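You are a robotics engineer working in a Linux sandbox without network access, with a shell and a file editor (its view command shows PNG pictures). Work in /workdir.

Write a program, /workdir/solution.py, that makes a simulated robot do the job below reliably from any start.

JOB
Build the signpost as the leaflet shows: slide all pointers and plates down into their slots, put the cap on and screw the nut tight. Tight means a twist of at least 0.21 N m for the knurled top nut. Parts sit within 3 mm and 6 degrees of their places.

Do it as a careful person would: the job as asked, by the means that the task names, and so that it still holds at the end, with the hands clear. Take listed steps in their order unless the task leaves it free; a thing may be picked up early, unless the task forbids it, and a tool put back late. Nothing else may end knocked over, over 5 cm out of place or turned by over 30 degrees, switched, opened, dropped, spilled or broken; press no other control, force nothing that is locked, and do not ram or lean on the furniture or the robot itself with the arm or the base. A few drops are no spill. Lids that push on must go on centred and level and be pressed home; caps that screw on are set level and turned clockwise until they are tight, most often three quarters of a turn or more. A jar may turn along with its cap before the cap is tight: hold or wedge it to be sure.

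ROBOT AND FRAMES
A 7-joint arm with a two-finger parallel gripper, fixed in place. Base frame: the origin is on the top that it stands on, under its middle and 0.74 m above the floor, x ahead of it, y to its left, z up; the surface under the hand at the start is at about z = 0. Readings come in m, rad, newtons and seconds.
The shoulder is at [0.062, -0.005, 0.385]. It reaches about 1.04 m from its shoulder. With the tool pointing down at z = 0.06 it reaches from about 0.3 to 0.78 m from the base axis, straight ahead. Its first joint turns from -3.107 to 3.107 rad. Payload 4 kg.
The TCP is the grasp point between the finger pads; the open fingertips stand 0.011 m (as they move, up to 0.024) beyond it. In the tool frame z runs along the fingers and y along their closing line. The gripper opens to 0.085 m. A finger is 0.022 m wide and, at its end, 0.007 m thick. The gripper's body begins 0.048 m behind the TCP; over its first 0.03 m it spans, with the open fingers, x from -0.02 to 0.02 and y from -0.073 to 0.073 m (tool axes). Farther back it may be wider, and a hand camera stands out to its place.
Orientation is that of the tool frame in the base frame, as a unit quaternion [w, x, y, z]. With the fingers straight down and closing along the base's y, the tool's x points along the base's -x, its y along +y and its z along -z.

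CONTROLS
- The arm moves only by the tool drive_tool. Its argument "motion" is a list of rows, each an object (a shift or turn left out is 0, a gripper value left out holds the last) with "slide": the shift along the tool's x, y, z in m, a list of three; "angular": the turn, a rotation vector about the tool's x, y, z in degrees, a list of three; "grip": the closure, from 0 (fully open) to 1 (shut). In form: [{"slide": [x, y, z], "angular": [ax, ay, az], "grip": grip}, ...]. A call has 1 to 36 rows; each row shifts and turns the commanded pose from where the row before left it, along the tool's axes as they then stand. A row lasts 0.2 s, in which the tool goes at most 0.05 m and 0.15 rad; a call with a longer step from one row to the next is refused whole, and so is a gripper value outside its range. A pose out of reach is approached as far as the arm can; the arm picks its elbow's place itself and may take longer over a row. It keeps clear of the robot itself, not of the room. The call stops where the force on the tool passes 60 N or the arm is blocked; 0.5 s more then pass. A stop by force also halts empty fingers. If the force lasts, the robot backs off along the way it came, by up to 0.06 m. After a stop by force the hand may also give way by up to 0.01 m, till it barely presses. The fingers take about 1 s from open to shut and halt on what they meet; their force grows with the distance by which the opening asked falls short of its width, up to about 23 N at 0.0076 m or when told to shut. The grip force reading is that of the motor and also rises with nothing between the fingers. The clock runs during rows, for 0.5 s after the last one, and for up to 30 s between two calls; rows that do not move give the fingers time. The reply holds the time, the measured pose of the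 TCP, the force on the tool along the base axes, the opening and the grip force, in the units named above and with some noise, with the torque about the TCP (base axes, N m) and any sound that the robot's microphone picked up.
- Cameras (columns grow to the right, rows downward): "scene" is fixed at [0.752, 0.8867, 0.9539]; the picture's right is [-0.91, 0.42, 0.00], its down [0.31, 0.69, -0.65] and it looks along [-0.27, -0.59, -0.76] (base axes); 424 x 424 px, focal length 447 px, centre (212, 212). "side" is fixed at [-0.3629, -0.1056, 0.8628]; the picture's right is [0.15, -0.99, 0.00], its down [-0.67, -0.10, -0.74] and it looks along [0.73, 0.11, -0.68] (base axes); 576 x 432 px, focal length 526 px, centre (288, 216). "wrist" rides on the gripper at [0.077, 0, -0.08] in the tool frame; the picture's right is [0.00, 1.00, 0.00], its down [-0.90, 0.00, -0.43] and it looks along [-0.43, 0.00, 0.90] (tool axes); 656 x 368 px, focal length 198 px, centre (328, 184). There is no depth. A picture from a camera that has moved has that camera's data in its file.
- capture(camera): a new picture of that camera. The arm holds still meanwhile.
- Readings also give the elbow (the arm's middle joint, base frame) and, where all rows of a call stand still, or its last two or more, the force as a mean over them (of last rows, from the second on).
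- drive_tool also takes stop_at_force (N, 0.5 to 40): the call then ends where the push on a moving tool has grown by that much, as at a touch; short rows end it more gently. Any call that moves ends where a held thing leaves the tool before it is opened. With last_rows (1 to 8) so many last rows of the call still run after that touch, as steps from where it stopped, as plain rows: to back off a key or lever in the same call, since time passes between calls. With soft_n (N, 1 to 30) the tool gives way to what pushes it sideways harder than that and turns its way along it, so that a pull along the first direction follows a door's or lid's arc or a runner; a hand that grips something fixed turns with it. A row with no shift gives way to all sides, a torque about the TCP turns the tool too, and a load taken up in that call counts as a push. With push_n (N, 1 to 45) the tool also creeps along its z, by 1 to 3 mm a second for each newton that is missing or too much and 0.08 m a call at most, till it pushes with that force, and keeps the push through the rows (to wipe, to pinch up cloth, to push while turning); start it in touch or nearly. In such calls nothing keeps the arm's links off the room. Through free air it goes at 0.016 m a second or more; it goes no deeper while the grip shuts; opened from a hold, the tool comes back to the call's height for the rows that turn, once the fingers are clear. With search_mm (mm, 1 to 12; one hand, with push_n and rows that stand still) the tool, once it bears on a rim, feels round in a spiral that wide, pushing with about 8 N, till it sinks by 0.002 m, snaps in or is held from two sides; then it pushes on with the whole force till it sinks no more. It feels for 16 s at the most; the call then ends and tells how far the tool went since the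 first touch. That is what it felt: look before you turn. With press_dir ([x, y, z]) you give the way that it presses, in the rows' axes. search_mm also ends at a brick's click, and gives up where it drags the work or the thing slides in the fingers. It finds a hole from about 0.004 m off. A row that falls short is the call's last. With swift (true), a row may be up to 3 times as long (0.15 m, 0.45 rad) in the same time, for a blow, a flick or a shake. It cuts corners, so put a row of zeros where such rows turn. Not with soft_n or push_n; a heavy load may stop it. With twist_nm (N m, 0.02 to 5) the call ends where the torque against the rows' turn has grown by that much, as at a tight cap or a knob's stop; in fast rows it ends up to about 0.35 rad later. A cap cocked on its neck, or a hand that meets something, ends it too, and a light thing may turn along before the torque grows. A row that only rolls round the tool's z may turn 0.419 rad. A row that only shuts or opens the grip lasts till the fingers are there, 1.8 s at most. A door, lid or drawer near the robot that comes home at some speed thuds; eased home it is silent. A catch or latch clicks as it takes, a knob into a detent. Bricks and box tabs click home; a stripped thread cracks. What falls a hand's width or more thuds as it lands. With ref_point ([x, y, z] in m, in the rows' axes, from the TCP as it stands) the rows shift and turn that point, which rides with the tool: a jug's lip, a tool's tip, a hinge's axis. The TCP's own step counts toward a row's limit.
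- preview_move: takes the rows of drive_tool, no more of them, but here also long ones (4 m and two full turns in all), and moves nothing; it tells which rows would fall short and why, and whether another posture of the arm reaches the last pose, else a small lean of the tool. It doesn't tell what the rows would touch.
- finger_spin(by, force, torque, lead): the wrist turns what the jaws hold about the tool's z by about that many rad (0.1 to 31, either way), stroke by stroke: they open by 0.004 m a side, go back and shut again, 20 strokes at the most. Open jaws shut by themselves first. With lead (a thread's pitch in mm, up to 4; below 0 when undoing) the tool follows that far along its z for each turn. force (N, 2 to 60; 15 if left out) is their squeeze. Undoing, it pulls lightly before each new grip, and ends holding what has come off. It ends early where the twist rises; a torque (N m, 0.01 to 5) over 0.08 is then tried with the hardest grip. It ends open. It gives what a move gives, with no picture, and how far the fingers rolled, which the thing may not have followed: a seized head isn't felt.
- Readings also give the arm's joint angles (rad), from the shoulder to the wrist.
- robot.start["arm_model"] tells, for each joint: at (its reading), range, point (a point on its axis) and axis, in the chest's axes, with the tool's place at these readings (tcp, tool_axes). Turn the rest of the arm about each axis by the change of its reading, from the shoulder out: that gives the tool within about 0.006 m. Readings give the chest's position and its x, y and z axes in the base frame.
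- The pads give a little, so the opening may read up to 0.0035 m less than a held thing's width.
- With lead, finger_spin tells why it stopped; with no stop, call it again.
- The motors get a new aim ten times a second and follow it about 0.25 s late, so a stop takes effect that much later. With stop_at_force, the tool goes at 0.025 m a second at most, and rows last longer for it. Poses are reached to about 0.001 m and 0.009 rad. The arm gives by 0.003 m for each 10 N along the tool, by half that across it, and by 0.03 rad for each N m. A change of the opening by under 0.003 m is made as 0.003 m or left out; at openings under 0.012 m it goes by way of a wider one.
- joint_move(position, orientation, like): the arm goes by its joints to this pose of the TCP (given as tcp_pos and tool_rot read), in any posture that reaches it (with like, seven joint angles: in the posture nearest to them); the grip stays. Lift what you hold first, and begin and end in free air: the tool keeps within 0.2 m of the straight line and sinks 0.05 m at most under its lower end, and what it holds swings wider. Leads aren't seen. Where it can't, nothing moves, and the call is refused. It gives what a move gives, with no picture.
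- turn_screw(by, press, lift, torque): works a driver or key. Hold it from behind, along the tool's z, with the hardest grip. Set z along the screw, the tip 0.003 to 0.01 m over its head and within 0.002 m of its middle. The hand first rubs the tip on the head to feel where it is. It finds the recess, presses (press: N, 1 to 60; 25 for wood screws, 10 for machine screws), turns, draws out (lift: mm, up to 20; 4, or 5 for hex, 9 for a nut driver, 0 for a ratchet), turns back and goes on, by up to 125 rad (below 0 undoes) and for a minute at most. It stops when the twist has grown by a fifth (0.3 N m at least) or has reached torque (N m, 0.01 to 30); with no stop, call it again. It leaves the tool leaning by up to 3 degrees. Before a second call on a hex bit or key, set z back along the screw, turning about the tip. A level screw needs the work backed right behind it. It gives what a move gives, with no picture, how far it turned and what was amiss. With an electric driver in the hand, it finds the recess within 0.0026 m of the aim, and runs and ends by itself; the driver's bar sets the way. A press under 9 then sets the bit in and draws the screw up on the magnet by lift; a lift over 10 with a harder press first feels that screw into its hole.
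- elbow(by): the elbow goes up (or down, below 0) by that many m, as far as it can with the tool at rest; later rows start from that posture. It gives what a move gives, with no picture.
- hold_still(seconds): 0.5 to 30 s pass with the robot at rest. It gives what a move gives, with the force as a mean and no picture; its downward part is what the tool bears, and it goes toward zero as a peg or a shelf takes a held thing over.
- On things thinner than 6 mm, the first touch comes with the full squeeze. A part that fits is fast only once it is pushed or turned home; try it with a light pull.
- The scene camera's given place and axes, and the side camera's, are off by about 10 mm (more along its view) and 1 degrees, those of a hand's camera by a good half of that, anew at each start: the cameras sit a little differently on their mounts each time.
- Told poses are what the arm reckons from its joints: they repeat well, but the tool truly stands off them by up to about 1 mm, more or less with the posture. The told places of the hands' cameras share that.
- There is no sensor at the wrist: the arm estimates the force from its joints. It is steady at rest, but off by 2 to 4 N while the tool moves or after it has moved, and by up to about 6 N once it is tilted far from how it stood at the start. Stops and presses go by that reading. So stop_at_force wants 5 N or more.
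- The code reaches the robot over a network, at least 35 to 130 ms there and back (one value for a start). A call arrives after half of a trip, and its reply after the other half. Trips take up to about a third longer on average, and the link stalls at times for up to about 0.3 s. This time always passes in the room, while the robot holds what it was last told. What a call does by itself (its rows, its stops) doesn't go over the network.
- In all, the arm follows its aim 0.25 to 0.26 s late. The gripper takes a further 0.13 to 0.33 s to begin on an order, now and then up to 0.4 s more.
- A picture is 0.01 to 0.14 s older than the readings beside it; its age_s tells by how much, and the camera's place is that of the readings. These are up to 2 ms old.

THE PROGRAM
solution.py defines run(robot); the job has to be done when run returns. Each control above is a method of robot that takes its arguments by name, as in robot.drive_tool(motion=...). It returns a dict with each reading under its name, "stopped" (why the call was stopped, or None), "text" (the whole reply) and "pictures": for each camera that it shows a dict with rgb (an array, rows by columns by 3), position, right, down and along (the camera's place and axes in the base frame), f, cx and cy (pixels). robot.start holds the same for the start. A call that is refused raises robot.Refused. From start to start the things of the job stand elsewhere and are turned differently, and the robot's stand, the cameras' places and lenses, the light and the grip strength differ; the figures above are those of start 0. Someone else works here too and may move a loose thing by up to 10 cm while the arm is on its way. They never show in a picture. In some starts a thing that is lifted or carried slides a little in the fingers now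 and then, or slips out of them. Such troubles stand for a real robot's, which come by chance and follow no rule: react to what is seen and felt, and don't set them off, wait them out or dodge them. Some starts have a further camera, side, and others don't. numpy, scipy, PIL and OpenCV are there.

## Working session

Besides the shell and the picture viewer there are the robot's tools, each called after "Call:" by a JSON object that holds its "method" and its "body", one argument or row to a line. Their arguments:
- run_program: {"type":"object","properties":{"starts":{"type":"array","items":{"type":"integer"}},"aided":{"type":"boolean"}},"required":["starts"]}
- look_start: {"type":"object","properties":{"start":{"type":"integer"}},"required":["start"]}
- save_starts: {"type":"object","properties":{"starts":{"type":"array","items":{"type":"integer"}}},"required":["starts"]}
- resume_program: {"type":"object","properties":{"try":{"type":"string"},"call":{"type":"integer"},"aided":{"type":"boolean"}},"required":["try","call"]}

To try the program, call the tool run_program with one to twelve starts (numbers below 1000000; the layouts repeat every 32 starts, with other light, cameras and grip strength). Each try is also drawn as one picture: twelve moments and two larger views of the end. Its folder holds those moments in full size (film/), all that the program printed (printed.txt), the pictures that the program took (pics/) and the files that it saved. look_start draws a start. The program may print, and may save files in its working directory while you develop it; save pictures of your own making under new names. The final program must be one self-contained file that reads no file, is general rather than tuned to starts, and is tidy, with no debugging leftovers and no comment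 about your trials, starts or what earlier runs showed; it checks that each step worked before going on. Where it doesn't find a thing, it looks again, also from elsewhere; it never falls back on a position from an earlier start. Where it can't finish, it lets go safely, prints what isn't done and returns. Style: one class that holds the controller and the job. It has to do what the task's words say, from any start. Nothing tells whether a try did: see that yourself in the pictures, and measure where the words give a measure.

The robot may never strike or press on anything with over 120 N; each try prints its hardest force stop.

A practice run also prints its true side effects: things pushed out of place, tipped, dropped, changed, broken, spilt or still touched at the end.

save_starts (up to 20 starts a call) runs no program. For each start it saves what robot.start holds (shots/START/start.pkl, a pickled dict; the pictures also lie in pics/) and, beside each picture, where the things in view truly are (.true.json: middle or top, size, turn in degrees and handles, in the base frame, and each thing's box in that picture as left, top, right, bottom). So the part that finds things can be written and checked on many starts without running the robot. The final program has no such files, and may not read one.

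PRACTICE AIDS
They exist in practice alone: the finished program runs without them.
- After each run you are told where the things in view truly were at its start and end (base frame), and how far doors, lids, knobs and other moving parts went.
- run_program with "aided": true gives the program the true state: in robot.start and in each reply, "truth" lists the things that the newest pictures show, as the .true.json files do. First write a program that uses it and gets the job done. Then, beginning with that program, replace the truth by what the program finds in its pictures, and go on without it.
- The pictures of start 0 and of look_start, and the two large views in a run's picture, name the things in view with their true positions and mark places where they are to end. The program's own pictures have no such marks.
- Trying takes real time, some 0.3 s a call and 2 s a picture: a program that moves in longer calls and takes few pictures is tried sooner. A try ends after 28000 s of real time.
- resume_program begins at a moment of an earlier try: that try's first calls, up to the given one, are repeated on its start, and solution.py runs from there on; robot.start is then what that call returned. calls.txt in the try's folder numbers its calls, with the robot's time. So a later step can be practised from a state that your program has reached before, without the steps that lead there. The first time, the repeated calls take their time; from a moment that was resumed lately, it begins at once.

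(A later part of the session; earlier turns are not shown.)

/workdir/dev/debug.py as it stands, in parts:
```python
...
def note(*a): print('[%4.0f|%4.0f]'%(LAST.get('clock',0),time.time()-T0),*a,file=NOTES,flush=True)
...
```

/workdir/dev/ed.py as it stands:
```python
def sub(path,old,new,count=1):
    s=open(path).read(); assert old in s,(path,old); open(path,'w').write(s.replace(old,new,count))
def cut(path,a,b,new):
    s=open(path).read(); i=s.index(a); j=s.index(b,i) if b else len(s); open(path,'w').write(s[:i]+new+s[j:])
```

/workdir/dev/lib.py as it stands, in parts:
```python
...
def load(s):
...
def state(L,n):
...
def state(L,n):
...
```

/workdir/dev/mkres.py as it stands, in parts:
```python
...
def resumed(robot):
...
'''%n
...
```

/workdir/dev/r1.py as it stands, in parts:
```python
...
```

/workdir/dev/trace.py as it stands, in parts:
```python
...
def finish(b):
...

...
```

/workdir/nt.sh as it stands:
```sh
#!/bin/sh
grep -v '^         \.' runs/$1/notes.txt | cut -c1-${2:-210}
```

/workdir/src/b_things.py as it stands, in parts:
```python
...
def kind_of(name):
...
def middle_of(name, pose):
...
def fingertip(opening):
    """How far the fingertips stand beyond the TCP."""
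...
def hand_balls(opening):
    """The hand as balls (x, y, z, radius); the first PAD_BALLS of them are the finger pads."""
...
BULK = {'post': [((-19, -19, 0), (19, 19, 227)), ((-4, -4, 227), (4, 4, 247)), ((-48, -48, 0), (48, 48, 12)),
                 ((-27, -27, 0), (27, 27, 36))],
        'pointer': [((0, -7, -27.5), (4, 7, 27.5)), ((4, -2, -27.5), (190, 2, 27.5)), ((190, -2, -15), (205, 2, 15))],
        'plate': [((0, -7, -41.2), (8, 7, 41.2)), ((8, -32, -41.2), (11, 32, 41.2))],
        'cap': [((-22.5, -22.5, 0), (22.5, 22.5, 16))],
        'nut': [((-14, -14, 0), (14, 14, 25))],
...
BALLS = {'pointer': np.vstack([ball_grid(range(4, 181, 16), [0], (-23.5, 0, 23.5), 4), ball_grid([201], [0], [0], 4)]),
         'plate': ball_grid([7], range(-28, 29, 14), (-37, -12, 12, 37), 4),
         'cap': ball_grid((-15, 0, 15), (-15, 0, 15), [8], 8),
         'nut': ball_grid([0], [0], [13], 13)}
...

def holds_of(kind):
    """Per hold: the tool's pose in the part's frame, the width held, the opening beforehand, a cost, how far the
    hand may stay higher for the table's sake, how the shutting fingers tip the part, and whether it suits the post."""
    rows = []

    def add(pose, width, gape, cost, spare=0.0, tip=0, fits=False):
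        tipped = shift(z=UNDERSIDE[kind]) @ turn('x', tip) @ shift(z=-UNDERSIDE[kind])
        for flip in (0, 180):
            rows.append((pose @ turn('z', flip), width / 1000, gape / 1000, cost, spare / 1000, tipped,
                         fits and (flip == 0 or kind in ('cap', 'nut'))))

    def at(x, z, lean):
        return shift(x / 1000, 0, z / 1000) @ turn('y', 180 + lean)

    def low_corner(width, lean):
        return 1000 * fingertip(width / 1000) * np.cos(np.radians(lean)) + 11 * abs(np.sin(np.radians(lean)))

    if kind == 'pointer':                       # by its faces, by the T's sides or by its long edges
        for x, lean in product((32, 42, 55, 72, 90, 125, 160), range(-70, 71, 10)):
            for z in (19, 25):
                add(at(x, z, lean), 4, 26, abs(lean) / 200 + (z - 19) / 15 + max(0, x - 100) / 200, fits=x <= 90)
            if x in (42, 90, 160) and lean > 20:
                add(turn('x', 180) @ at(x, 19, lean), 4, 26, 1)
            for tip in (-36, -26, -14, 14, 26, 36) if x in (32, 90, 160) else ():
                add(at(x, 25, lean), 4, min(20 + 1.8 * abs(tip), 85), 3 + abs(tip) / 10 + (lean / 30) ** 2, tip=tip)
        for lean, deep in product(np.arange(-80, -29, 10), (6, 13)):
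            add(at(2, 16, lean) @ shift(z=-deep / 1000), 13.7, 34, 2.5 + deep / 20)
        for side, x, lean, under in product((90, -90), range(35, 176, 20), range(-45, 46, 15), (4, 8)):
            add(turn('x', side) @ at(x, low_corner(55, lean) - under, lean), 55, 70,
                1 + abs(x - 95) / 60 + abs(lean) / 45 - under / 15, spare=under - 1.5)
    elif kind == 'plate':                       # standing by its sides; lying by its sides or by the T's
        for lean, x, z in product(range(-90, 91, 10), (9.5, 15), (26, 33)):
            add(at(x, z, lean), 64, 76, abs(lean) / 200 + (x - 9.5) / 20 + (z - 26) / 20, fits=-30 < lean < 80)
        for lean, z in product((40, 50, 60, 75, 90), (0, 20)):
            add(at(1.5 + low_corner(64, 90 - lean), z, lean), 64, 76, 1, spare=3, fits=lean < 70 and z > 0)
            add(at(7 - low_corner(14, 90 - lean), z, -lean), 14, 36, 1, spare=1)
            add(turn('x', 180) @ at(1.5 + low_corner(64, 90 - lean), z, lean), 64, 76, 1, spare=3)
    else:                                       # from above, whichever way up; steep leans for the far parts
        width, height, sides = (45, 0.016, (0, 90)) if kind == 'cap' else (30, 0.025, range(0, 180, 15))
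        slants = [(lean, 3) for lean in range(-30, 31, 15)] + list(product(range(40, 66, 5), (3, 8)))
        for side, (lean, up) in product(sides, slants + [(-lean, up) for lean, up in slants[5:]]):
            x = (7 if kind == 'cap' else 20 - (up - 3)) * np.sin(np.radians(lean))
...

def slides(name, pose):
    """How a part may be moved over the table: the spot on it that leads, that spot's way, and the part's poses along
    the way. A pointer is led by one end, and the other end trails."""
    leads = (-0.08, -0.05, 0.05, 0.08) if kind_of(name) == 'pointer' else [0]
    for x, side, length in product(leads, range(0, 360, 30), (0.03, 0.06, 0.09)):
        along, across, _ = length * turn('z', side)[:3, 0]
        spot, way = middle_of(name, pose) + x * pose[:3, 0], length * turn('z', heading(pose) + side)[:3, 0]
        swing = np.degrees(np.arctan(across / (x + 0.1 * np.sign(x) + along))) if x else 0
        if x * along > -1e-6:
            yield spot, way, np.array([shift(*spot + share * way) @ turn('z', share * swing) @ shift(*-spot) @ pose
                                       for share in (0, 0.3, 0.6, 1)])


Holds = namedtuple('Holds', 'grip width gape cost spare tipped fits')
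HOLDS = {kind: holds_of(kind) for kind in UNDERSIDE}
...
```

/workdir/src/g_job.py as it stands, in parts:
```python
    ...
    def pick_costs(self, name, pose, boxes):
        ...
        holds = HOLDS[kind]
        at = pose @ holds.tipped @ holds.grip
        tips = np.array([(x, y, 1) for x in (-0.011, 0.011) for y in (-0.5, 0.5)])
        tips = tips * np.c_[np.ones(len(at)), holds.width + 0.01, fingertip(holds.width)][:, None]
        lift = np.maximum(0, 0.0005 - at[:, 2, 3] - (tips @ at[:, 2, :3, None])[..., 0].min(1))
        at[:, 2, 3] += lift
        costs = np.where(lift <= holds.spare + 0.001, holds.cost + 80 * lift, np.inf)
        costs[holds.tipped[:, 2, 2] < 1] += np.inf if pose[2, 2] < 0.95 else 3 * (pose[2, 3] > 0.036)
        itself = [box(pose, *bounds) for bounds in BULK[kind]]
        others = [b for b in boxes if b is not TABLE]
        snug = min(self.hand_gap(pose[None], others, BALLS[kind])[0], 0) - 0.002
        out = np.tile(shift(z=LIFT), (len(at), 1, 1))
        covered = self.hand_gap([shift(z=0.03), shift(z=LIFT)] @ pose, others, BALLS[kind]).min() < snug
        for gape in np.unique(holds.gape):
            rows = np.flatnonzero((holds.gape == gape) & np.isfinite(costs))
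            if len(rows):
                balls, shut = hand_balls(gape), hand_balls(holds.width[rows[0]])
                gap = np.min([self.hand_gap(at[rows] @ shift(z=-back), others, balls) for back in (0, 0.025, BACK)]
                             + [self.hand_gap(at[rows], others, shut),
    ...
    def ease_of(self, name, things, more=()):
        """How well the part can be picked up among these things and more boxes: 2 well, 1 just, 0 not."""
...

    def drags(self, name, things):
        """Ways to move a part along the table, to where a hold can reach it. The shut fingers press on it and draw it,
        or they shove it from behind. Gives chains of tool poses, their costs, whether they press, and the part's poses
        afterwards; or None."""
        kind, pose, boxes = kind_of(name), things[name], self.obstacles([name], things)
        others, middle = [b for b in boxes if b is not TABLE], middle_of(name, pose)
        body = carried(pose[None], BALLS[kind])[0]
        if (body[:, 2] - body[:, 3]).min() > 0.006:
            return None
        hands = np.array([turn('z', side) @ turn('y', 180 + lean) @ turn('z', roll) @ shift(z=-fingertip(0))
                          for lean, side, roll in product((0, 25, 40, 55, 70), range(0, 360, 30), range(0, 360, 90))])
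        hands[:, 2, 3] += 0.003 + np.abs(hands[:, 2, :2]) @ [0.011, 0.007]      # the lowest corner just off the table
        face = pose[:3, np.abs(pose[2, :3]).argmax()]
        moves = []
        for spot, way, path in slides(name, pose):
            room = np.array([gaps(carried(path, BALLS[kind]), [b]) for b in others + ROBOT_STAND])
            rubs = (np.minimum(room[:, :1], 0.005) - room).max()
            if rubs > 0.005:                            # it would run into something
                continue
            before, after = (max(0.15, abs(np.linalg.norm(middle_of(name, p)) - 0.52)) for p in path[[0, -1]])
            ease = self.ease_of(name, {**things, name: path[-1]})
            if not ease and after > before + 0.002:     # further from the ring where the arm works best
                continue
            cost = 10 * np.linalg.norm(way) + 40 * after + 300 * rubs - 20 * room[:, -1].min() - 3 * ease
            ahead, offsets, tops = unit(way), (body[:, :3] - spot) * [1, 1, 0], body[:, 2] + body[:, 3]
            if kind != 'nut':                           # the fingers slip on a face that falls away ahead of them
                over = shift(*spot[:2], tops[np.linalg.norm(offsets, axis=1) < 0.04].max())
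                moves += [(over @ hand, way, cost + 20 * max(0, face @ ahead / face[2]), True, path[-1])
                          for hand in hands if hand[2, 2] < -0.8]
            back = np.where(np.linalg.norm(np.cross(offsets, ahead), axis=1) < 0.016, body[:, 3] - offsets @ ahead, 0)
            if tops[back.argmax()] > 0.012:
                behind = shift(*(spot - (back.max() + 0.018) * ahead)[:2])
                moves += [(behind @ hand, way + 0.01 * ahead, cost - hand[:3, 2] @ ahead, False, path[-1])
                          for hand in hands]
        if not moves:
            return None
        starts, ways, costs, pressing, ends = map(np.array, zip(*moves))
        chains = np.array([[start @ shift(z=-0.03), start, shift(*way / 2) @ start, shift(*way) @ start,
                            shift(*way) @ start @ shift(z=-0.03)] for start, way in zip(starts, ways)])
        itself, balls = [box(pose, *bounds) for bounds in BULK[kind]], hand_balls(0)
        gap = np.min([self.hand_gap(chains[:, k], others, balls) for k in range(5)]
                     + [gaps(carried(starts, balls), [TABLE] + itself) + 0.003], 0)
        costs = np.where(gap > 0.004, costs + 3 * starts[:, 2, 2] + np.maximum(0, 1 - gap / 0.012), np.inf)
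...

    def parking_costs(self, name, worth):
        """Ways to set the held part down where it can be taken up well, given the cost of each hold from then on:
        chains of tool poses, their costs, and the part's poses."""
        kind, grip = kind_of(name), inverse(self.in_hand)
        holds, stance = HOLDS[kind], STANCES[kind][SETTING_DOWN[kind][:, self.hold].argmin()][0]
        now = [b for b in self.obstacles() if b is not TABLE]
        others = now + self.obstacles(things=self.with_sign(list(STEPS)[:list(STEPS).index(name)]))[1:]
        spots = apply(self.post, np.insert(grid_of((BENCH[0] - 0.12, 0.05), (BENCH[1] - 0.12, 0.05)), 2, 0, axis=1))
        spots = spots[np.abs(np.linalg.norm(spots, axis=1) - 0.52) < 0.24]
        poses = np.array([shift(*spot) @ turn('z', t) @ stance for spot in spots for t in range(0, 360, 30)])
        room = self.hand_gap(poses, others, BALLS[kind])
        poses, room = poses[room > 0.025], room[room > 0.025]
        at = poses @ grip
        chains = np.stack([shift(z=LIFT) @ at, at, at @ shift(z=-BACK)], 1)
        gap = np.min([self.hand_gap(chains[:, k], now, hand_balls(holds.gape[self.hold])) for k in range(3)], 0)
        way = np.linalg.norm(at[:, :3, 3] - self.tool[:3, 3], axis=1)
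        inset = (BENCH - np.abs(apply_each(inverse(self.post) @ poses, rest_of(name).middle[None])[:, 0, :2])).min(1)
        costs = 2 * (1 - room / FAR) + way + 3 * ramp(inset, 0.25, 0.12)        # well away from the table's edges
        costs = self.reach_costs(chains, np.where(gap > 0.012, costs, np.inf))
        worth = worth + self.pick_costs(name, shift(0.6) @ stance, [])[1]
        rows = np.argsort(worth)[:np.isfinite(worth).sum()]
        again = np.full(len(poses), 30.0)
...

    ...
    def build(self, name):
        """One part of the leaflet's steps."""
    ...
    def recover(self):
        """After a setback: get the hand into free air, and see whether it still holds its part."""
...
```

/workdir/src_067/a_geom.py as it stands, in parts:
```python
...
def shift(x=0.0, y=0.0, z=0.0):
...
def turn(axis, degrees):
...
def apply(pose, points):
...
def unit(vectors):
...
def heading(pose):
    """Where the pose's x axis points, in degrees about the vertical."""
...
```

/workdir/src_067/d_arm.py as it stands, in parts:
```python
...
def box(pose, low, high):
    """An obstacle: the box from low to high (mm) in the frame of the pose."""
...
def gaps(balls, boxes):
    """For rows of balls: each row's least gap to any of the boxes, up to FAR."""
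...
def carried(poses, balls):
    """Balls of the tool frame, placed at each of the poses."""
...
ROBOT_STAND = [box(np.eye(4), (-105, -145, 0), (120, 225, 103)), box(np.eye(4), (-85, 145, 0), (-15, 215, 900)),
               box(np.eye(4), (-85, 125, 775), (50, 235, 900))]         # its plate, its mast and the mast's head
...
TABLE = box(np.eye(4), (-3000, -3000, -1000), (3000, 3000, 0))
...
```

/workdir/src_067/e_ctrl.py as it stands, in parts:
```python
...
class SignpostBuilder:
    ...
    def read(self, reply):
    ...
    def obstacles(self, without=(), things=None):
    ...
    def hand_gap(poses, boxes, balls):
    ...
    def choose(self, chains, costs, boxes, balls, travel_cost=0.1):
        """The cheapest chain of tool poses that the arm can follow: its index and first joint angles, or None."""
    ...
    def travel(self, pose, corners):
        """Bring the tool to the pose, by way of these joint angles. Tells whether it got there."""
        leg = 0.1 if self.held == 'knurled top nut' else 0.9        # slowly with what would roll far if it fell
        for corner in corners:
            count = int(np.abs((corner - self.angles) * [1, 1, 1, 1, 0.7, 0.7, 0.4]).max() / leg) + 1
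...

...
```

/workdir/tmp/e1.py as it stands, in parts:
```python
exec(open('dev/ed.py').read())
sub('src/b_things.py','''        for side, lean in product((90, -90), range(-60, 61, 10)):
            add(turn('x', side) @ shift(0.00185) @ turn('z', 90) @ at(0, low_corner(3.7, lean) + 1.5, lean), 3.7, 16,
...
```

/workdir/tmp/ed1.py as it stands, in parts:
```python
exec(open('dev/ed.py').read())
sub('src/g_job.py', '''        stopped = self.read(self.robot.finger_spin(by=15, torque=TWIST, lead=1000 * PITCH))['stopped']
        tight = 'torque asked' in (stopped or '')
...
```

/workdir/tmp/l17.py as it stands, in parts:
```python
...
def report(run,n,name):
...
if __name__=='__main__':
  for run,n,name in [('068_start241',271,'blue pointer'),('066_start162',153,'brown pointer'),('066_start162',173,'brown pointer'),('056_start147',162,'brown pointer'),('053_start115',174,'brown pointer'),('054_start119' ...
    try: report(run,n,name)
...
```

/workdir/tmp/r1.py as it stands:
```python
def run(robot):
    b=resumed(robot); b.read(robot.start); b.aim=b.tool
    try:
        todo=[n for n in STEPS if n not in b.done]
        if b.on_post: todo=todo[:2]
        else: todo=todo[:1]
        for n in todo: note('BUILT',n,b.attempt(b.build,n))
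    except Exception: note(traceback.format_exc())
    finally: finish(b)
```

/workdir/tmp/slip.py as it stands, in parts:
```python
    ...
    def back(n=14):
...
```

```bash
cd /workdir; export OMP_NUM_THREADS=1; python - <<'E'
exec(open('dev/ed.py').read())
cut('src/g_job.py','''            if tops[back.argmax()] > 0.012:''','''        if not moves:''','''            for clear in (0.016, 0.03) if tops[back.argmax()] > 0.012 else ():
                behind = shift(*(spot - (back.max() + clear) * ahead)[:2])
                moves += [(behind @ hand, way + (clear - 0.006) * ahead, cost + 30 * clear - hand[:3, 2] @ ahead, False,
                           path[-1]) for hand in hands if hand[:3, 2] @ ahead < 0.1 or clear < 0.02]
''')
E
python - <<'E'
__name__='x'
exec(open('tmp/l17.py').read())
report('068_start241',271,'blue pointer')
for n in (296,313,437): report('069_start241',n,'blue pointer')
report('068_start241',344,'blue pointer')
report('056_start127',621,'knurled top nut')
E
```

```text
068_start241 271 blue pointer [ 0.702 -0.588  0.017] 70 tilt 80 ease 0
 time 19.5
  cost 7.62 spot [151. -11.  53.] way [-74.  87.   0.] z [ 0.56 -0.32 -0.77] end yaw 90 ease 2 False
  cost 8.31 spot [151. -11.  53.] way [-54.  64.   0.] z [ 0.56 -0.32 -0.77] end yaw 84 ease 2 False
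  cost 7.44 spot [121. -16.  53.] way [-74.  87.   0.] z [ 0.32 -0.56 -0.77] end yaw 92 ease 2 False
069_start241 296 blue pointer [ 0.694 -0.586  0.018] 64 tilt 79 ease 0
 time 18.5
  cost 7.53 spot [151. -14.  53.] way [-64.  94.   0.] z [ 0.56 -0.32 -0.77] end yaw 83 ease 2 False
  cost 8.17 spot [151. -14.  53.] way [-47.  69.   0.] z [ 0.56 -0.32 -0.77] end yaw 78 ease 2 False
  cost 8.39 spot [182. -10.  56.] way [-103.   50.    0.] z [ 0.56 -0.32 -0.77] end yaw 91 ease 2 False
069_start241 313 blue pointer [ 0.693 -0.585  0.018] 63 tilt 73 ease 0
 time 17.5
  cost 8.48 spot [182. -19.  53.] way [-102.   51.    0.] z [ 0.56 -0.32 -0.77] end yaw 90 ease 2 False
  cost 8.87 spot [153. -22.  52.] way [-75.  38.   0.] z [ 0.56 -0.32 -0.77] end yaw 85 ease 2 False
  cost 8.98 spot [182. -19.  53.] way [-75.  38.   0.] z [ 0.56 -0.32 -0.77] end yaw 82 ease 2 False
069_start241 437 blue pointer [ 0.692 -0.583  0.017] 58 tilt 75 ease 0
 time 20.0
  cost 8.22 spot [182. -16.  55.] way [-97.  60.   0.] z [ 0.56 -0.32 -0.77] end yaw 85 ease 2 False
  cost 8.62 spot [152. -19.  54.] way [-71.  44.   0.] z [ 0.56 -0.32 -0.77] end yaw 80 ease 2 False
  cost 8.72 spot [182. -16.  55.] way [-71.  44.   0.] z [ 0.56 -0.32 -0.77] end yaw 77 ease 2 False
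068_start241 344 blue pointer [ 0.68  -0.561  0.01 ] 54 tilt 91 ease 0
 time 5.8
  cost 12.07 spot [181.  13.  -0.] way [-24.  18.   0.] z [ 0.37 -0.21 -0.91] end yaw 64 ease 0 True
  cost 12.44 spot [151.  13.  -0.] way [-24.  18.   0.] z [ 0.37 -0.21 -0.91] end yaw 65 ease 0 True
  cost 12.89 spot [151.  13.  -0.] way [-12.  27.   0.] z [ 0.37 -0.21 -0.91] end yaw 63 ease 0 True
056_start127 621 knurled top nut [0.658 0.422 0.012] 144 tilt 180 ease 0
 time 34.6
  cost -6.02 spot [-37.  21.  18.] way [-54.   6.   0.] z [ 0.37 -0.21 -0.91] end yaw 144 ease 1 False
  cost -5.58 spot [-0. 43. 18.] way [-68. -92.   0.] z [ 0.42 -0.   -0.91] end yaw 144 ease 1 False
  cost -5.22 spot [-22.  37.  16.] way [-105.  -46.    0.] z [ 0.37 -0.21 -0.91] end yaw 144 ease 0 False
```

```bash
cd /workdir; export OMP_NUM_THREADS=1; python dev/mkres.py 068_start241 271 tmp/r1.py
```

```text
snap 270 None ['green pointer', 'brown pointer', 'red pointer', 'pink pointer']
```

Call:
{"method": "resume_program", "body": {
  "try": "068_start241",
  "call": 271,
  "aided": true
}}

```text
start 241: the program ran to its end; ended at 815 s after 111 calls; force stops 0; side effects: none; picture: runs/070_start241/film.png
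truly, at the start (base frame, m): yellow pointer middle [-0.017, -0.245, 0.028], turned 171.0 degrees; pink pointer middle [0.288, -0.111, 0.04], turned 131.0 degrees; brown pointer middle [0.059, -0.389, 0.028], turned -135.0 degrees; blue pointer middle [0.702, -0.587, 0.019], turned 70.0 degrees; red pointer middle [0.517, -0.742, 0.028], turned -31.0 degrees; green pointer middle [0.415, -0.502, 0.028], turned 135.0 degrees; snowflake plate middle [0.239, -0.434, 0.051], turned -121.0 degrees; house name plate middle [0.162, -0.387, 0.051], turned -121.0 degrees; post cap middle [0.237, -0.319, 0.008], turned 110.0 degrees; knurled top nut middle [0.488, -0.515, 0.013], turned -123.0 degrees; plate stand middle [0.201, -0.411, 0.013], turned -31.0 degrees
truly, at the end (base frame, m): yellow pointer middle [-0.017, -0.245, 0.028], turned 171.0 degrees; pink pointer middle [0.301, -0.315, 0.131], turned 135.0 degrees; brown pointer middle [0.301, -0.316, 0.076], turned 135.0 degrees; blue pointer middle [0.462, -0.477, 0.186], turned -45.0 degrees; red pointer middle [0.463, -0.476, 0.131], turned -45.0 degrees; green pointer middle [0.463, -0.476, 0.076], turned -45.0 degrees; snowflake plate middle [0.239, -0.434, 0.051], turned -121.0 degrees; house name plate middle [0.162, -0.387, 0.051], turned -121.0 degrees; post cap middle [0.453, -0.255, 0.008], turned 60.0 degrees; knurled top nut middle [0.559, -0.431, 0.013], turned -129.0 degrees; plate stand middle [0.201, -0.411, 0.013], turned -31.0 degrees; pointer stand middle [0.605, -0.661, 0.014], turned -45.0 degrees
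Setback: no hold on the blue pointer was in reach.
```

```bash
cd /workdir; export OMP_NUM_THREADS=1; ./nt.sh 070_start241 260; python tmp/dr.py 070_start241
```

```text
[ 571|  44] 276 locate blue pointer d[0 0 0] yaw0 tilt82/81 0.83 0.71/0.50
[ 616| 120] 282 DRAGGED blue pointer [ 0.668 -0.624  0.037]
[ 616| 120] 282 SETBACK no hold on the blue pointer was in reach @ build fetch pick
[ 648| 156] 294 locate blue pointer d[-1  1 -1] yaw-0 tilt83/82 0.82 0.71/0.52
[ 668| 171] 302  picked (x135 z0 l15* edge) last [0.85, 1, 0.83]
[ 689| 198] 312  gauge (x135 z0 l15* edge) w 0.0547 [-0.2 -0.1  1.3  0.  -0.2  0. ] d[0 0 1] yaw29 tilt90/90 m 0.88
[ 695| 204] call 314 drive_tool STOPPED stopped in row 8: the force on the tool changed by as much as was asked; the commanded pose now lies on the row's line, as far along as the tool got
[ 698| 207] 316  let go
[ 698| 207] 316  parked
[ 711| 220] 324 locate blue pointer d[0 0 0] yaw-72 tilt90/90 0.79 0.73/0.47
[ 731| 233] 333  picked (x55 z19 l40) last [0.85, 1, 0.84]
[ 748| 258] 341  gauge (x55 z19 l40) w 0.004 [-0.8 -0.   0.8 -0.   0.1  0. ] d[ 0  1 -1] yaw-0 tilt0/0 m 0.88
[ 757| 267] 345  let go
[ 757| 267] 345  parked
[ 768| 279] 350 locate blue pointer d[ 0  0 -1] yaw-0 tilt0/0 0.58 0.74/0.54
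[ 784| 291] 357  picked (x42 z19 l-0) last [0.81, 1, 0.76]
[ 795| 306] 365  gauge (x42 z19 l-0) w 0.004 [-1.  -0.   0.4 -0.   0.1 -0. ] d[ 0  0 -1] yaw-0 tilt0/0 m 0.85
[ 804| 318] 376   steps 7 sight [-0.1 -0.1] [0.1 0.1] [ 0.1 -0.1]
[ 810| 323] 379  let go
[ 814| 328] 382 height blue pointer -1 d[0 1 2] yaw-0 tilt0/1
[ 814| 328] BUILT blue pointer True
[ 814| 328] end 5
070_start241 282 spot [151. -11.  53.] z0 7.5 z1 7.4 way [-73.  88.] x [-0.5  -0.87  0.  ] y [-0.66  0.38 -0.64] z [ 0.55 -0.32 -0.77] moved [-30.   9.  -1.] 20.0
```

```bash
cd /workdir; export OMP_NUM_THREADS=1; python - <<'E'
exec(open('dev/ed.py').read())
cut('src/g_job.py','    def drags(self, name, things):','    def parking_costs(','''    def drags(self, name, things):
        """Ways to move a part along the table with the shut fingers, to where a hold can reach it. Gives chains of
        tool poses, their costs, whether they press on the part, and its poses afterwards; or None."""
        kind, pose, boxes = kind_of(name), things[name], self.obstacles([name], things)
        others, body, moves = [b for b in boxes if b is not TABLE], carried(pose[None], BALLS[kind])[0], []
        if (body[:, 2] - body[:, 3]).min() > 0.006:
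            return None
        for spot, way, path in slides(name, pose):
            room = np.array([gaps(carried(path, BALLS[kind]), [b]) for b in others + ROBOT_STAND])
            rubs = (np.minimum(room[:, :1], 0.005) - room).max()
            if rubs > 0.005:                            # it would run into something
                continue
            before, after = (max(0.15, abs(np.linalg.norm(middle_of(name, p)) - 0.52)) for p in path[[0, -1]])
            ease = self.ease_of(name, {**things, name: path[-1]})
            if ease or after < before + 0.002:          # or at least no further from the ring where the arm works best
                cost = 10 * np.linalg.norm(way) + 40 * after + 300 * rubs - 20 * room[:, -1].min() - 3 * ease
                moves += [(*push, cost, path[-1]) for push in pushes(name, pose, spot, way)]
        if not moves:
            return None
        starts, ways, pressing, own, shared, ends = map(np.array, zip(*moves))
        chains = np.repeat(starts[:, None], 5, 1)
        chains[:, :, :3, 3] += ways[:, None] * np.c_[[0, 0, 0.5, 1, 1]]
        chains[:, [0, 4]] = chains[:, [0, 4]] @ shift(z=-0.03)
        itself, balls = [box(pose, *bounds) for bounds in BULK[kind]], hand_balls(0)
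        gap = np.min([self.hand_gap(chains[:, k], others, balls) for k in range(5)]
                     + [gaps(carried(starts, balls), [TABLE] + itself) + 0.003], 0)
        costs = np.where(gap > 0.004, own + shared + 3 * starts[:, 2, 2] + np.maximum(0, 1 - gap / 0.012), np.inf)
        return self.choose(chains, costs, boxes, balls) and (chains, costs, pressing, ends)

''')
s=open('src/b_things.py').read()
i=s.index('def slides('); j=s.index('Holds = namedtuple(')
s=s[:i]+s[j:]
s+='''

# ---------------------------------------------------------------- ways to move a part that no hold can reach

def slides(name, pose):
    """How a part may go over the table: the spot on it that leads, that spot's way, and the part's poses along the
    way. A pointer is led by one end, and the other end trails."""
    leads = (-0.08, -0.05, 0.05, 0.08) if kind_of(name) == 'pointer' else [0]
    for x, side, length in product(leads, range(0, 360, 30), (0.03, 0.06, 0.09)):
        along, across, _ = length * turn('z', side)[:3, 0]
        spot, way = middle_of(name, pose) + x * pose[:3, 0], length * turn('z', heading(pose) + side)[:3, 0]
        swing = np.degrees(np.arctan(across / (x + 0.1 * np.sign(x) + along))) if x else 0
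        if x * along > -1e-6:
            yield spot, way, np.array([shift(*spot + share * way) @ turn('z', share * swing) @ shift(*-spot) @ pose
                                       for share in (0, 0.3, 0.6, 1)])


def pushes(name, pose, spot, way):
    """How the shut fingers can take that spot along its way: they press on it and draw it, or they shove the part
    from behind where it stands high enough. Each has the tool's first pose, its way, whether it presses, and a cost."""
    balls, ahead = BALLS[kind_of(name)], unit(way)
    centres = apply(pose, balls[:, :3])
    offsets, tops = (centres - spot) * [1, 1, 0], centres[:, 2] + balls[:, 3]
    if kind_of(name) != 'nut':
        over = shift(*spot[:2], tops[np.linalg.norm(offsets, axis=1) < 0.04].max())
        face = pose[:3, np.abs(pose[2, :3]).argmax()]
        downhill = max(0, face @ ahead / face[2])       # the fingers slip on a face that falls away ahead of them
        yield from ((over @ hand, way, True, 20 * downhill) for hand in SHUT_HANDS if hand[2, 2] < -0.8)
    back = np.where(np.linalg.norm(np.cross(offsets, ahead), axis=1) < 0.016, balls[:, 3] - offsets @ ahead, 0)
    for run_up in (0.016, 0.03) if tops[back.argmax()] > 0.012 else ():
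        behind = shift(*(spot - (back.max() + run_up) * ahead)[:2])
        yield from ((behind @ hand, way + (run_up - 0.006) * ahead, False, 30 * run_up - hand[:3, 2] @ ahead)
                    for hand in SHUT_HANDS if run_up < 0.02 or hand[:3, 2] @ ahead < 0.1)


# The shut hand in many attitudes, with the lowest corner of its fingertips just over the origin's level.
SHUT_HANDS = np.array([turn('z', side) @ turn('y', 180 + lean) @ turn('z', roll) @ shift(z=-fingertip(0))
                       for lean, side, roll in product((0, 25, 40, 55, 70), range(0, 360, 30), range(0, 360, 90))])
SHUT_HANDS[:, 2, 3] += 0.003 + np.abs(SHUT_HANDS[:, 2, :2]) @ [0.011, 0.007]
'''
open('src/b_things.py','w').write(s)
E
python - <<'E'
__name__='x'
exec(open('tmp/l17.py').read())
report('068_start241',271,'blue pointer')
report('068_start241',344,'blue pointer')
report('056_start127',621,'knurled top nut')
report('066_start162',153,'brown pointer')
E
cat src/*.py | awk 'length>120'; python dev/mkres.py 068_start241 344 tmp/r1.py
```

```text
068_start241 271 blue pointer [ 0.702 -0.588  0.017] 70 tilt 80 ease 0
 time 18.9
  cost 7.62 spot [151. -11.  53.] way [-74.  87.   0.] z [ 0.56 -0.32 -0.77] end yaw 90 ease 2 False
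  cost 8.31 spot [151. -11.  53.] way [-54.  64.   0.] z [ 0.56 -0.32 -0.77] end yaw 84 ease 2 False
  cost 7.44 spot [121. -16.  53.] way [-74.  87.   0.] z [ 0.32 -0.56 -0.77] end yaw 92 ease 2 False
068_start241 344 blue pointer [ 0.68  -0.561  0.01 ] 54 tilt 91 ease 0
 time 5.3
  cost 12.07 spot [181.  13.  -0.] way [-24.  18.   0.] z [ 0.37 -0.21 -0.91] end yaw 64 ease 0 True
  cost 12.44 spot [151.  13.  -0.] way [-24.  18.   0.] z [ 0.37 -0.21 -0.91] end yaw 65 ease 0 True
  cost 12.89 spot [151.  13.  -0.] way [-12.  27.   0.] z [ 0.37 -0.21 -0.91] end yaw 63 ease 0 True
056_start127 621 knurled top nut [0.658 0.422 0.012] 144 tilt 180 ease 0
 time 39.4
  cost -6.02 spot [-37.  21.  18.] way [-54.   6.   0.] z [ 0.37 -0.21 -0.91] end yaw 144 ease 1 False
  cost -5.58 spot [-0. 43. 18.] way [-68. -92.   0.] z [ 0.42 -0.   -0.91] end yaw 144 ease 1 False
  cost -5.22 spot [-22.  37.  16.] way [-105.  -46.    0.] z [ 0.37 -0.21 -0.91] end yaw 144 ease 0 False
066_start162 153 brown pointer [0.094 0.216 0.005] -152 tilt 90 ease 0
 time 21.0
  cost 6.96 spot [ 22. -10.  -0.] way [79. 43.  0.] z [-0.42  0.   -0.91] end yaw -152 ease 0 True
  cost 6.9 spot [ 52. -12.  -0.] way [ 3. 90.  0.] z [-0.   -0.42 -0.91] end yaw -130 ease 0 True
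  cost 7.08 spot [ 22. -10.  -0.] way [ 3. 90.  0.] z [ 0.21 -0.37 -0.91] end yaw -133 ease 0 True
snap 343 None ['green pointer', 'brown pointer', 'red pointer', 'pink pointer']
```

Call:
{"method": "resume_program", "body": {
  "try": "068_start241",
  "call": 344,
  "aided": true
}}

```text
start 241: the program ran to its end; ended at 2095 s after 124 calls; force stops 0; side effects: none; picture: runs/071_start241/film.png
truly, at the start (base frame, m): yellow pointer middle [-0.017, -0.245, 0.028], turned 171.0 degrees; pink pointer middle [0.288, -0.111, 0.04], turned 131.0 degrees; brown pointer middle [0.059, -0.389, 0.028], turned -135.0 degrees; blue pointer middle [0.702, -0.587, 0.019], turned 70.0 degrees; red pointer middle [0.517, -0.742, 0.028], turned -31.0 degrees; green pointer middle [0.415, -0.502, 0.028], turned 135.0 degrees; snowflake plate middle [0.239, -0.434, 0.051], turned -121.0 degrees; house name plate middle [0.162, -0.387, 0.051], turned -121.0 degrees; post cap middle [0.237, -0.319, 0.008], turned 110.0 degrees; knurled top nut middle [0.488, -0.515, 0.013], turned -123.0 degrees; plate stand middle [0.201, -0.411, 0.013], turned -31.0 degrees
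truly, at the end (base frame, m): yellow pointer middle [-0.017, -0.245, 0.028], turned 171.0 degrees; pink pointer middle [0.301, -0.315, 0.131], turned 135.0 degrees; brown pointer middle [0.301, -0.316, 0.076], turned 135.0 degrees; blue pointer middle [0.672, -0.552, 0.011], turned 61.0 degrees; red pointer middle [0.463, -0.476, 0.131], turned -45.0 degrees; green pointer middle [0.463, -0.476, 0.076], turned -45.0 degrees; snowflake plate middle [0.239, -0.434, 0.051], turned -121.0 degrees; house name plate middle [0.162, -0.387, 0.051], turned -121.0 degrees; post cap middle [0.453, -0.255, 0.008], turned 60.0 degrees; knurled top nut middle [0.559, -0.431, 0.013], turned -129.0 degrees; pointer stand middle [0.605, -0.661, 0.014], turned -45.0 degrees; leaflet middle [0.804, -0.379, 0.133], turned -46.0 degrees
Setback: the arm stopped: it fell short.
Setback: no hold on the blue pointer was in reach.
Setback: no hold on the blue pointer was in reach.
Setback: no hold on the blue pointer was in reach.
Setback: no hold on the blue pointer was in reach.
Setback: no hold on the blue pointer was in reach.
Setback: no hold on the blue pointer was in reach.
Setback: no hold on the blue pointer was in reach.
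Setback: no hold on the blue pointer was in reach.
Setback: no hold on the blue pointer was in reach.
Setback: no hold on the blue pointer was in reach.
Setback: no hold on the blue pointer was in reach.
Setback: no hold on the blue pointer was in reach.
Setback: no hold on the blue pointer was in reach.
Setback: no hold on the blue pointer was in reach.
Setback: no hold on the blue pointer was in reach.
Setback: no hold on the blue pointer was in reach.
Setback: no hold on the blue pointer was in reach.
Setback: no hold on the blue pointer was in reach.
Setback: no hold on the blue pointer was in reach.
```

```bash
cd /workdir; export OMP_NUM_THREADS=1; ./nt.sh 071_start241 200; python tmp/dr.py 071_start241
```

```text
[ 785| 214] 348 locate blue pointer d[-1  0 -1] yaw-0 tilt91/90 0.83 0.69/0.48
[ 816| 254] call 353 drive_tool STOPPED stopped in row 6: the force on the tool changed by as much as was asked; the commanded pose now lies on the row's line, as far along as the tool got
[ 819| 258] 355 SETBACK the arm stopped: it fell short @ build fetch pick drag move
[ 858| 321] 361 locate blue pointer d[-1  0  0] yaw-0 tilt91/90 0.83 0.70/0.50
[ 858| 354] 361 SETBACK no hold on the blue pointer was in reach @ build fetch pick
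[ 930| 446] 367 locate blue pointer d[-1  0  0] yaw-0 tilt91/90 0.83 0.69/0.48
[ 930| 486] 367 SETBACK no hold on the blue pointer was in reach @ build fetch pick
[ 995| 567] 372 locate blue pointer d[-1  0 -1] yaw-0 tilt91/90 0.83 0.68/0.48
[ 995| 602] 372 SETBACK no hold on the blue pointer was in reach @ build fetch pick
[1064| 692] 377 locate blue pointer d[-1  0 -1] yaw-0 tilt91/90 0.84 0.71/0.47
[1064| 717] 377 SETBACK no hold on the blue pointer was in reach @ build fetch pick
[1130| 802] 382 locate blue pointer d[-1  0 -1] yaw-0 tilt91/90 0.83 0.66/0.48
[1130| 830] 382 SETBACK no hold on the blue pointer was in reach @ build fetch pick
[1201| 917] 388 locate blue pointer d[-1  0 -1] yaw-0 tilt91/90 0.82 0.70/0.50
[1201| 944] 388 SETBACK no hold on the blue pointer was in reach @ build fetch pick
[1276|1040] 394 locate blue pointer d[-1  0 -1] yaw-0 tilt91/90 0.82 0.70/0.49
[1276|1066] 394 SETBACK no hold on the blue pointer was in reach @ build fetch pick
[1340|1142] 399 locate blue pointer d[-1  0 -1] yaw0 tilt91/90 0.79 0.73/0.48
[1340|1167] 399 SETBACK no hold on the blue pointer was in reach @ build fetch pick
[1401|1241] 404 locate blue pointer d[-1  0 -1] yaw-0 tilt90/90 0.84 0.67/0.48
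[1401|1266] 404 SETBACK no hold on the blue pointer was in reach @ build fetch pick
[1462|1339] 409 locate blue pointer d[-1  0 -1] yaw-0 tilt90/90 0.84 0.65/0.48
[1462|1366] 409 SETBACK no hold on the blue pointer was in reach @ build fetch pick
[1534|1454] 415 locate blue pointer d[-1  0 -1] yaw-0 tilt90/90 0.82 0.68/0.49
[1534|1492] 415 SETBACK no hold on the blue pointer was in reach @ build fetch pick
[1601|1571] 420 locate blue pointer d[-1  1 -1] yaw-0 tilt90/90 0.84 0.64/0.48
[1601|1597] 420 SETBACK no hold on the blue pointer was in reach @ build fetch pick
[1668|1667] 426 locate blue pointer d[-1  0 -1] yaw-0 tilt91/90 0.83 0.72/0.48
[1668|1693] 426 SETBACK no hold on the blue pointer was in reach @ build fetch pick
[1743|1773] 435 locate blue pointer d[-1  0 -1] yaw-0 tilt90/90 0.83 0.71/0.51
[1743|1798] 435 SETBACK no hold on the blue pointer was in reach @ build fetch pick
[1808|1868] 442 locate blue pointer d[-1  0  0] yaw-0 tilt90/90 0.83 0.66/0.48
[1808|1890] 442 SETBACK no hold on the blue pointer was in reach @ build fetch pick
[1862|1954] 447 locate blue pointer d[-1  0 -1] yaw-0 tilt90/90 0.82 0.69/0.47
[1862|1978] 447 SETBACK no hold on the blue pointer was in reach @ build fetch pick
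[1927|2051] 454 locate blue pointer d[-1  0 -1] yaw-0 tilt90/90 0.83 0.68/0.48
[1927|2075] 454 SETBACK no hold on the blue pointer was in reach @ build fetch pick
[1989|2145] 460 locate blue pointer d[-1  0 -1] yaw-0 tilt91/90 0.82 0.70/0.51
[1989|2172] 460 SETBACK no hold on the blue pointer was in reach @ build fetch pick
[2063|2256] 467 locate blue pointer d[-1  0 -1] yaw0 tilt90/90 0.82 0.72/0.51
[2063|2285] 467 SETBACK no hold on the blue pointer was in reach @ build fetch pick
[2095|2305] BUILT blue pointer False
[2095|2305] end 4
071_start241 355 spot [182.   5.   1.] z0 8.5 z1 8.1 way [-17.  12.] x [-0.5  -0.87  0.  ] y [-0.79  0.45 -0.42] z [ 0.37 -0.21 -0.91] moved [-10.   9.   0.] 7.0
```

```bash
cd /workdir; export OMP_NUM_THREADS=1; cp tmp/final_067.py solution.py; grep -n -i -B1 -A3 'flange' src_052/*.py | head -40; grep -n 'def between_fingers' -A32 src/c_vision.py; grep -h -A4 ' T)' runs/0[2-5]*/notes.txt | grep -v '^    ' | cut -c1-170 | head -70
```

```text
src_052/b_things.py-234-
src_052/b_things.py:235:    if kind == 'pointer':                       # by its faces, the T's sides, its long edges, or the T's flange
src_052/b_things.py-236-        for x, lean in product((32, 42, 55, 72, 90, 125, 160), range(-70, 71, 10)):
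src_052/b_things.py-237-            for z in (19, 25):
src_052/b_things.py-238-                add(at(x, z, lean), 4, 26, abs(lean) / 200 + (z - 19) / 15 + max(0, x - 100) / 200, fits=x <= 90)
348:def between_fingers(views, mount, name, grasped):
349-    """A held part's pose in the tool frame, given that in which it was grasped, and how well it matches. Between the
350-    pads it can only slide and pivot in their plane. The hand has moved between the views, so most of them share no
351-    edges but the part's."""
352-    kind = kind_of(name)
353-    shape, pads = FINE.get(kind, KINDS[kind].shape), shift(z=0.008)
354-    views = [SimpleNamespace(**{**vars(view), 'pose': mount}) for view in views]
355-    tensors = np.array([slopes(view) for view in views])
356-    median = (tensors[..., :1] + tensors[..., 2:]).argsort(0)[(len(views) - 1) // 2]
357-    steady = SimpleNamespace(**{**vars(views[0]), 'maps': {'slopes': np.take_along_axis(tensors, median[None], 0)[0]}})
358-    own, sight = inverse(pads) @ grasped, unit((grasped[:3, 3] - mount[:3, 3]) * [1, 0, 1])
359-    band = grid_of((0.008, 0.0004)) * np.r_[np.cross([0, 1, 0], sight), 0, 0, 0]
360-    pivots = np.radians(np.r_[-26:0:2, -1, 0, 1, 2:27:2]) if kind != 'nut' else [0]
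361-    cells = np.array([(0, 0, z, 0, pivot, 0) for z in np.arange(-0.006, 0.028, 0.003) for pivot in pivots])
362-    merits = np.concatenate([edge_match(steady, shape, pads @ nudge(cell) @ own, pads @ nudges(cell + band) @ own)
363-                             for cell in cells])
364-    steps, size, finds = (cells[:, None] + band).reshape(-1, 6), explained(steady, shape, grasped)[1], []
365-    for sigma, doubt in SLIPS if kind != 'nut' else SLIPS[:2]:
366-        left = merits - 0.01 * ((steps / sigma) ** 2).sum(1)
367-        for _ in range(4):
368-            start = steps[left.argmax()]
369-            left[(np.abs(steps - start) < [0.002, 1, 0.004, 1, 0.04, 1]).all(1)] = -np.inf
370-            pose = fit(shape, grasped, views, sigma, (1.5, 1.2, 1.2), about=pads, start=start)
371-            unlikely = doubt + 0.01 * ((step_of(inverse(pads) @ pose @ inverse(own)) / sigma) ** 2).sum()
372-            finds.append((0.25 + explained(steady, shape, pose)[0] / size - unlikely, pose))
373-    return best_of(finds)
374-
375-
376-def sites(views, name, post, count):
377-    """Places and headings on the table where the views show the thing's colour in about its size, best first."""
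378-    _, (length, width), levels, _ = KINDS[kind_of(name)]
379-    cell = 0.005
380-    ground = np.dstack(np.meshgrid(*[np.arange(-half, half, cell) for half in BENCH]))
[ 434| 665] 235  gauge (x2 z0 l0* T) w 0.0045 [ 0.1  0.   0.3 -0.  -0.  -0. ] d[-2  7 24] yaw3 tilt90/89 m 0.13 0.13
[ 439| 674] call 238 drive_tool STOPPED stopped in row 8: the force on the tool changed by as much as was asked; the commanded pose now lies on the row's line, as far alo
[ 442| 677] 240  let go
[ 442| 677] 240  parked
[ 449| 688] 244 locate blue pointer d[ 0  0 -1] yaw-0 tilt90/90 0.85 0.186
--
[ 473| 760] 214  picked (x2 z0 l0* T) last [0.61, 1, 0.66]
[ 477| 770] call 215 joint_move STOPPED the held thing left the tool; the commanded pose is now the measured one
[ 477| 770] 215 SETBACK the arm stopped: the held thing left the tool; the commanded pose is now the measured one @ attempt build fetch park go_to_best travel swing
[ 494| 802] 221 locate brown pointer d[-4 -1 -1] yaw-2 tilt85/86 0.57 0.58/0.82
[ 512| 823] 231 SETBACK the brown pointer is not in the hand @ attempt build fetch pick check_grip
--
[ 561| 886] 249  picked (x2 z0 l0* T) last [0.6, 1, 0.67]
[ 570| 909] call 250 joint_move STOPPED the held thing left the tool; the commanded pose is now the measured one
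[ 570| 909] 250 SETBACK the arm stopped: the held thing left the tool; the commanded pose is now the measured one @ attempt build fetch park go_to_best travel swing
[ 588| 941] 256 locate brown pointer d[-3 -1 -1] yaw-2 tilt85/85 0.56 0.59/0.83
[ 601| 952] call 259 POSTURE [ 1.21 -0.07  0.43  1.98  3.   -0.88 -0.26] [ 1.06 -0.07  0.29  1.98  2.97 -0.89 -0.23]
--
[ 340| 557] 162  picked (x2 z0 l-0* T) last [0.63, 1, 0.46]
[ 344| 564] call 163 joint_move STOPPED the held thing left the tool; the commanded pose is now the measured one
[ 344| 564] 163 SETBACK the arm stopped: the held thing left the tool; the commanded pose is now the measured one @ attempt build fetch park go_to_best travel swing
[ 372| 603] 173 locate red pointer d[0 0 1] yaw-0 tilt81/82 0.64 0.71/0.46
[ 388| 619] call 180 drive_tool STOPPED stopped in row 4: the held thing left the tool; the commanded pose is now the measured one
--
[ 324| 758] 140  picked (x2 z0 l0* T) last [0.7, 1, 0.66]
[ 336| 786] call 146 drive_tool STOPPED stopped in row 3: the held thing left the tool; the commanded pose is now the measured one
[ 336| 786] 146 SETBACK the arm stopped: stopped in row 3: the held thing left the tool; the commanded pose is now the measured one @ attempt build fetch park gauge move
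[ 354| 820] 152 locate red pointer d[-1  0 -1] yaw-0 tilt0/0 0.84 0.79/0.57
[ 375| 842] 160  picked (x42 z19 l-0) last [0.82, 1, 0.74]
--
[ 617|1251] 300  picked (x2 z0 l0* T) last [0.77, 1, 0.72]
[ 622|1262] call 301 joint_move STOPPED the held thing left the tool; the commanded pose is now the measured one
[ 622|1262] 301 SETBACK the arm stopped: the held thing left the tool; the commanded pose is now the measured one @ attempt build fetch park go_to_best travel swing
[ 640|1293] 308 locate blue pointer d[ 0 -1 -1] yaw0 tilt89/89 0.78 0.51/0.73
[ 662|1321] 318  picked (x2 z0 l0* T) last [0.78, 1, 0.73]
[ 666|1331] call 319 joint_move STOPPED the held thing left the tool; the commanded pose is now the measured one
[ 666|1331] 319 SETBACK the arm stopped: the held thing left the tool; the commanded pose is now the measured one @ attempt build fetch park go_to_best travel swing
[ 682|1361] 326 locate blue pointer d[ 0 -1 -1] yaw-0 tilt98/97 0.76 0.50/0.70
[ 702|1387] 334  picked (x2 z0 l0* T) last [0.8, 1, 0.75]
[ 715|1414] call 337 joint_move STOPPED the held thing left the tool; the commanded pose is now the measured one
[ 715|1414] 337 SETBACK the arm stopped: the held thing left the tool; the commanded pose is now the measured one @ attempt build fetch park go_to_best travel swing
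[ 741|1466] 347 locate blue pointer d[ 1 -1 -1] yaw-1 tilt90/90 0.77 0.50/0.74
[ 760|1494] 355  picked (x95 z0 l-0* edge) last [0.85, 1, 0.81]
--
[ 997|1848] 459  picked (x2 z0 l-0* T) last [0.77, 1, 0.72]
[1005|1864] 466  gauge (x2 z0 l-0* T) w 0.0038 [-2.3 -0.  18.1 -0.1  0.5  0.1] d[-1  0 -8] yaw-0 tilt89/90 m 0.4
[1013|1877] 471  let go
[1013|1877] 471  parked
[1020|1886] 475 locate blue pointer d[ 0 -1 -1] yaw-0 tilt91/90 0.8 0.72/0.52
[1041|1907] 483  picked (x95 z0 l-0* edge) last [0.85, 1, 0.84]
--
[ 331| 797] 152  picked (x2 z0 l0* T) last [0.62, 1, 0.68]
[ 345| 828] 162  gauge (x2 z0 l0* T) w 0.0044 [-0.2  0.   0.4  0.   0.1 -0. ] d[20 20 11] yaw-16 tilt0/8 m 0.07
[ 351| 836] call 165 drive_tool STOPPED stopped in row 8: the force on the tool changed by as much as was asked; the commanded pose now lies on the row's line, as far alo
[ 354| 840] 167  let go
[ 354| 840] 167  parked
[ 366| 855] 175 locate brown pointer d[-2 -5 15] yaw-1 tilt2/0 0.63 0.65/0.57
--
[1026|1673] 553  picked (x2 z0 l0* T) last [0.72, 1, 0.56]
[1029|1679] call 554 joint_move STOPPED the held thing left the tool; the commanded pose is now the measured one
[1029|1679] 554 SETBACK the arm stopped: the held thing left the tool @ build fetch park go_to_best travel swing
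[1060|1721] 567 locate blue pointer d[-1  0 -1] yaw-0 tilt89/90 0.81 0.71/0.49
[1079|1741] 577  picked (x2 z0 l0* T) last [0.84, 1, 0.8]
[1083|1747] call 578 joint_move STOPPED the held thing left the tool; the commanded pose is now the measured one
[1083|1747] 578 SETBACK the arm stopped: the held thing left the tool @ build fetch park go_to_best travel swing
[1098|1768] 586 locate blue pointer d[-1  0  0] yaw-0 tilt78/79 0.81 0.73/0.50
[1114|1784] 594  picked (x95 z0 l15* edge) last [0.86, 1, 0.87]
--
[ 394| 747] 174  picked (x2 z0 l0* T) last [0.57, 1, 0.74]
[ 394| 766] 174   explored 3
```

```bash
cd /workdir; export OMP_NUM_THREADS=1; rm -rf src_070; cp -r src src_070; python - <<'E'
exec(open('dev/ed.py').read())
sub('src/b_things.py',"# by its faces, by the T's sides or by its long edges","# by its faces, the T's sides, its long edges, or the T's flange")
sub('src/b_things.py','''spare=under - 1.5)
''','''spare=under - 1.5)
        for side, lean in product((90, -90), range(-60, 61, 10)):
            add(turn('x', side) @ shift(0.00185) @ turn('z', 90) @ at(0, low_corner(3.7, lean) + 1.5, lean), 3.7, 16,
                WEAK + abs(lean) / 20)
''')
sub('src/b_things.py','''def holds_of(kind):''','''WEAK = 15                       # the cost of a hold that bears the part only just, and is a last resort


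def holds_of(kind):''')
sub('src/g_job.py','''        itself = [box(pose, *bounds) for bounds in BULK[kind]]
        others = [b for b in boxes if b is not TABLE]
        snug''','''        costs[holds.cost >= WEAK] += np.inf if len(self.shunned) < 5 else 0
        itself = [box(pose, *bounds) for bounds in BULK[kind]]
        others = [b for b in boxes if b is not TABLE]
        snug''')
sub('src/e_ctrl.py','''        leg = 0.1 if self.held == 'knurled top nut' else 0.9        # slowly with what would roll far if it fell
''','''        kind = self.held and kind_of(self.held)     # slowly with what is weakly held, or would roll far if it fell
        leg = 0.1 if kind == 'nut' or (kind and HOLDS[kind].cost[self.hold] >= WEAK) else 0.9
''')
E
cat src/*.py | awk 'length>120'
cat > tmp/r4.py <<'E'
def run(robot):
    b=resumed(robot); b.read(robot.start); b.aim=b.tool
    try:
        b.shunned=[shift(9)]*5
        for k in range(5):
            try: b.build('blue pointer'); note('BUILT'); break
            except Setback as e: b.shunned.append(b.goal); b.recover()
    except Exception: note(traceback.format_exc())
    finally: finish(b)
E
python - <<'E'
exec(open('dev/lib.py').read())
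L=pickle.load(open('runs/068_start241/log.pkl','rb')); b=state(L,344); n='blue pointer'
print(b.ease_of(n,b.things)); b.shunned=[shift(9)]*5; print(b.ease_of(n,b.things))
E
python dev/mkres.py 068_start241 344 tmp/r4.py
```

```text
0
1
snap 343 None ['green pointer', 'brown pointer', 'red pointer', 'pink pointer']
```

Call:
{"method": "resume_program", "body": {
  "try": "068_start241",
  "call": 344,
  "aided": true
}}

```text
start 241: the program ran to its end; ended at 1010 s after 132 calls; force stops 0; side effects: none; picture: runs/072_start241/film.png
truly, at the start (base frame, m): yellow pointer middle [-0.017, -0.245, 0.028], turned 171.0 degrees; pink pointer middle [0.288, -0.111, 0.04], turned 131.0 degrees; brown pointer middle [0.059, -0.389, 0.028], turned -135.0 degrees; blue pointer middle [0.702, -0.587, 0.019], turned 70.0 degrees; red pointer middle [0.517, -0.742, 0.028], turned -31.0 degrees; green pointer middle [0.415, -0.502, 0.028], turned 135.0 degrees; snowflake plate middle [0.239, -0.434, 0.051], turned -121.0 degrees; house name plate middle [0.162, -0.387, 0.051], turned -121.0 degrees; post cap middle [0.237, -0.319, 0.008], turned 110.0 degrees; knurled top nut middle [0.488, -0.515, 0.013], turned -123.0 degrees; plate stand middle [0.201, -0.411, 0.013], turned -31.0 degrees
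truly, at the end (base frame, m): yellow pointer middle [-0.017, -0.245, 0.028], turned 171.0 degrees; pink pointer middle [0.301, -0.315, 0.131], turned 135.0 degrees; brown pointer middle [0.301, -0.316, 0.076], turned 135.0 degrees; blue pointer middle [0.462, -0.476, 0.186], turned -45.0 degrees; red pointer middle [0.463, -0.476, 0.131], turned -45.0 degrees; green pointer middle [0.463, -0.476, 0.076], turned -45.0 degrees; snowflake plate middle [0.239, -0.434, 0.051], turned -121.0 degrees; house name plate middle [0.162, -0.387, 0.051], turned -121.0 degrees; post cap middle [0.453, -0.255, 0.008], turned 60.0 degrees; knurled top nut middle [0.559, -0.431, 0.013], turned -129.0 degrees; plate stand middle [0.201, -0.411, 0.013], turned -31.0 degrees; pointer stand middle [0.605, -0.661, 0.014], turned -45.0 degrees
```

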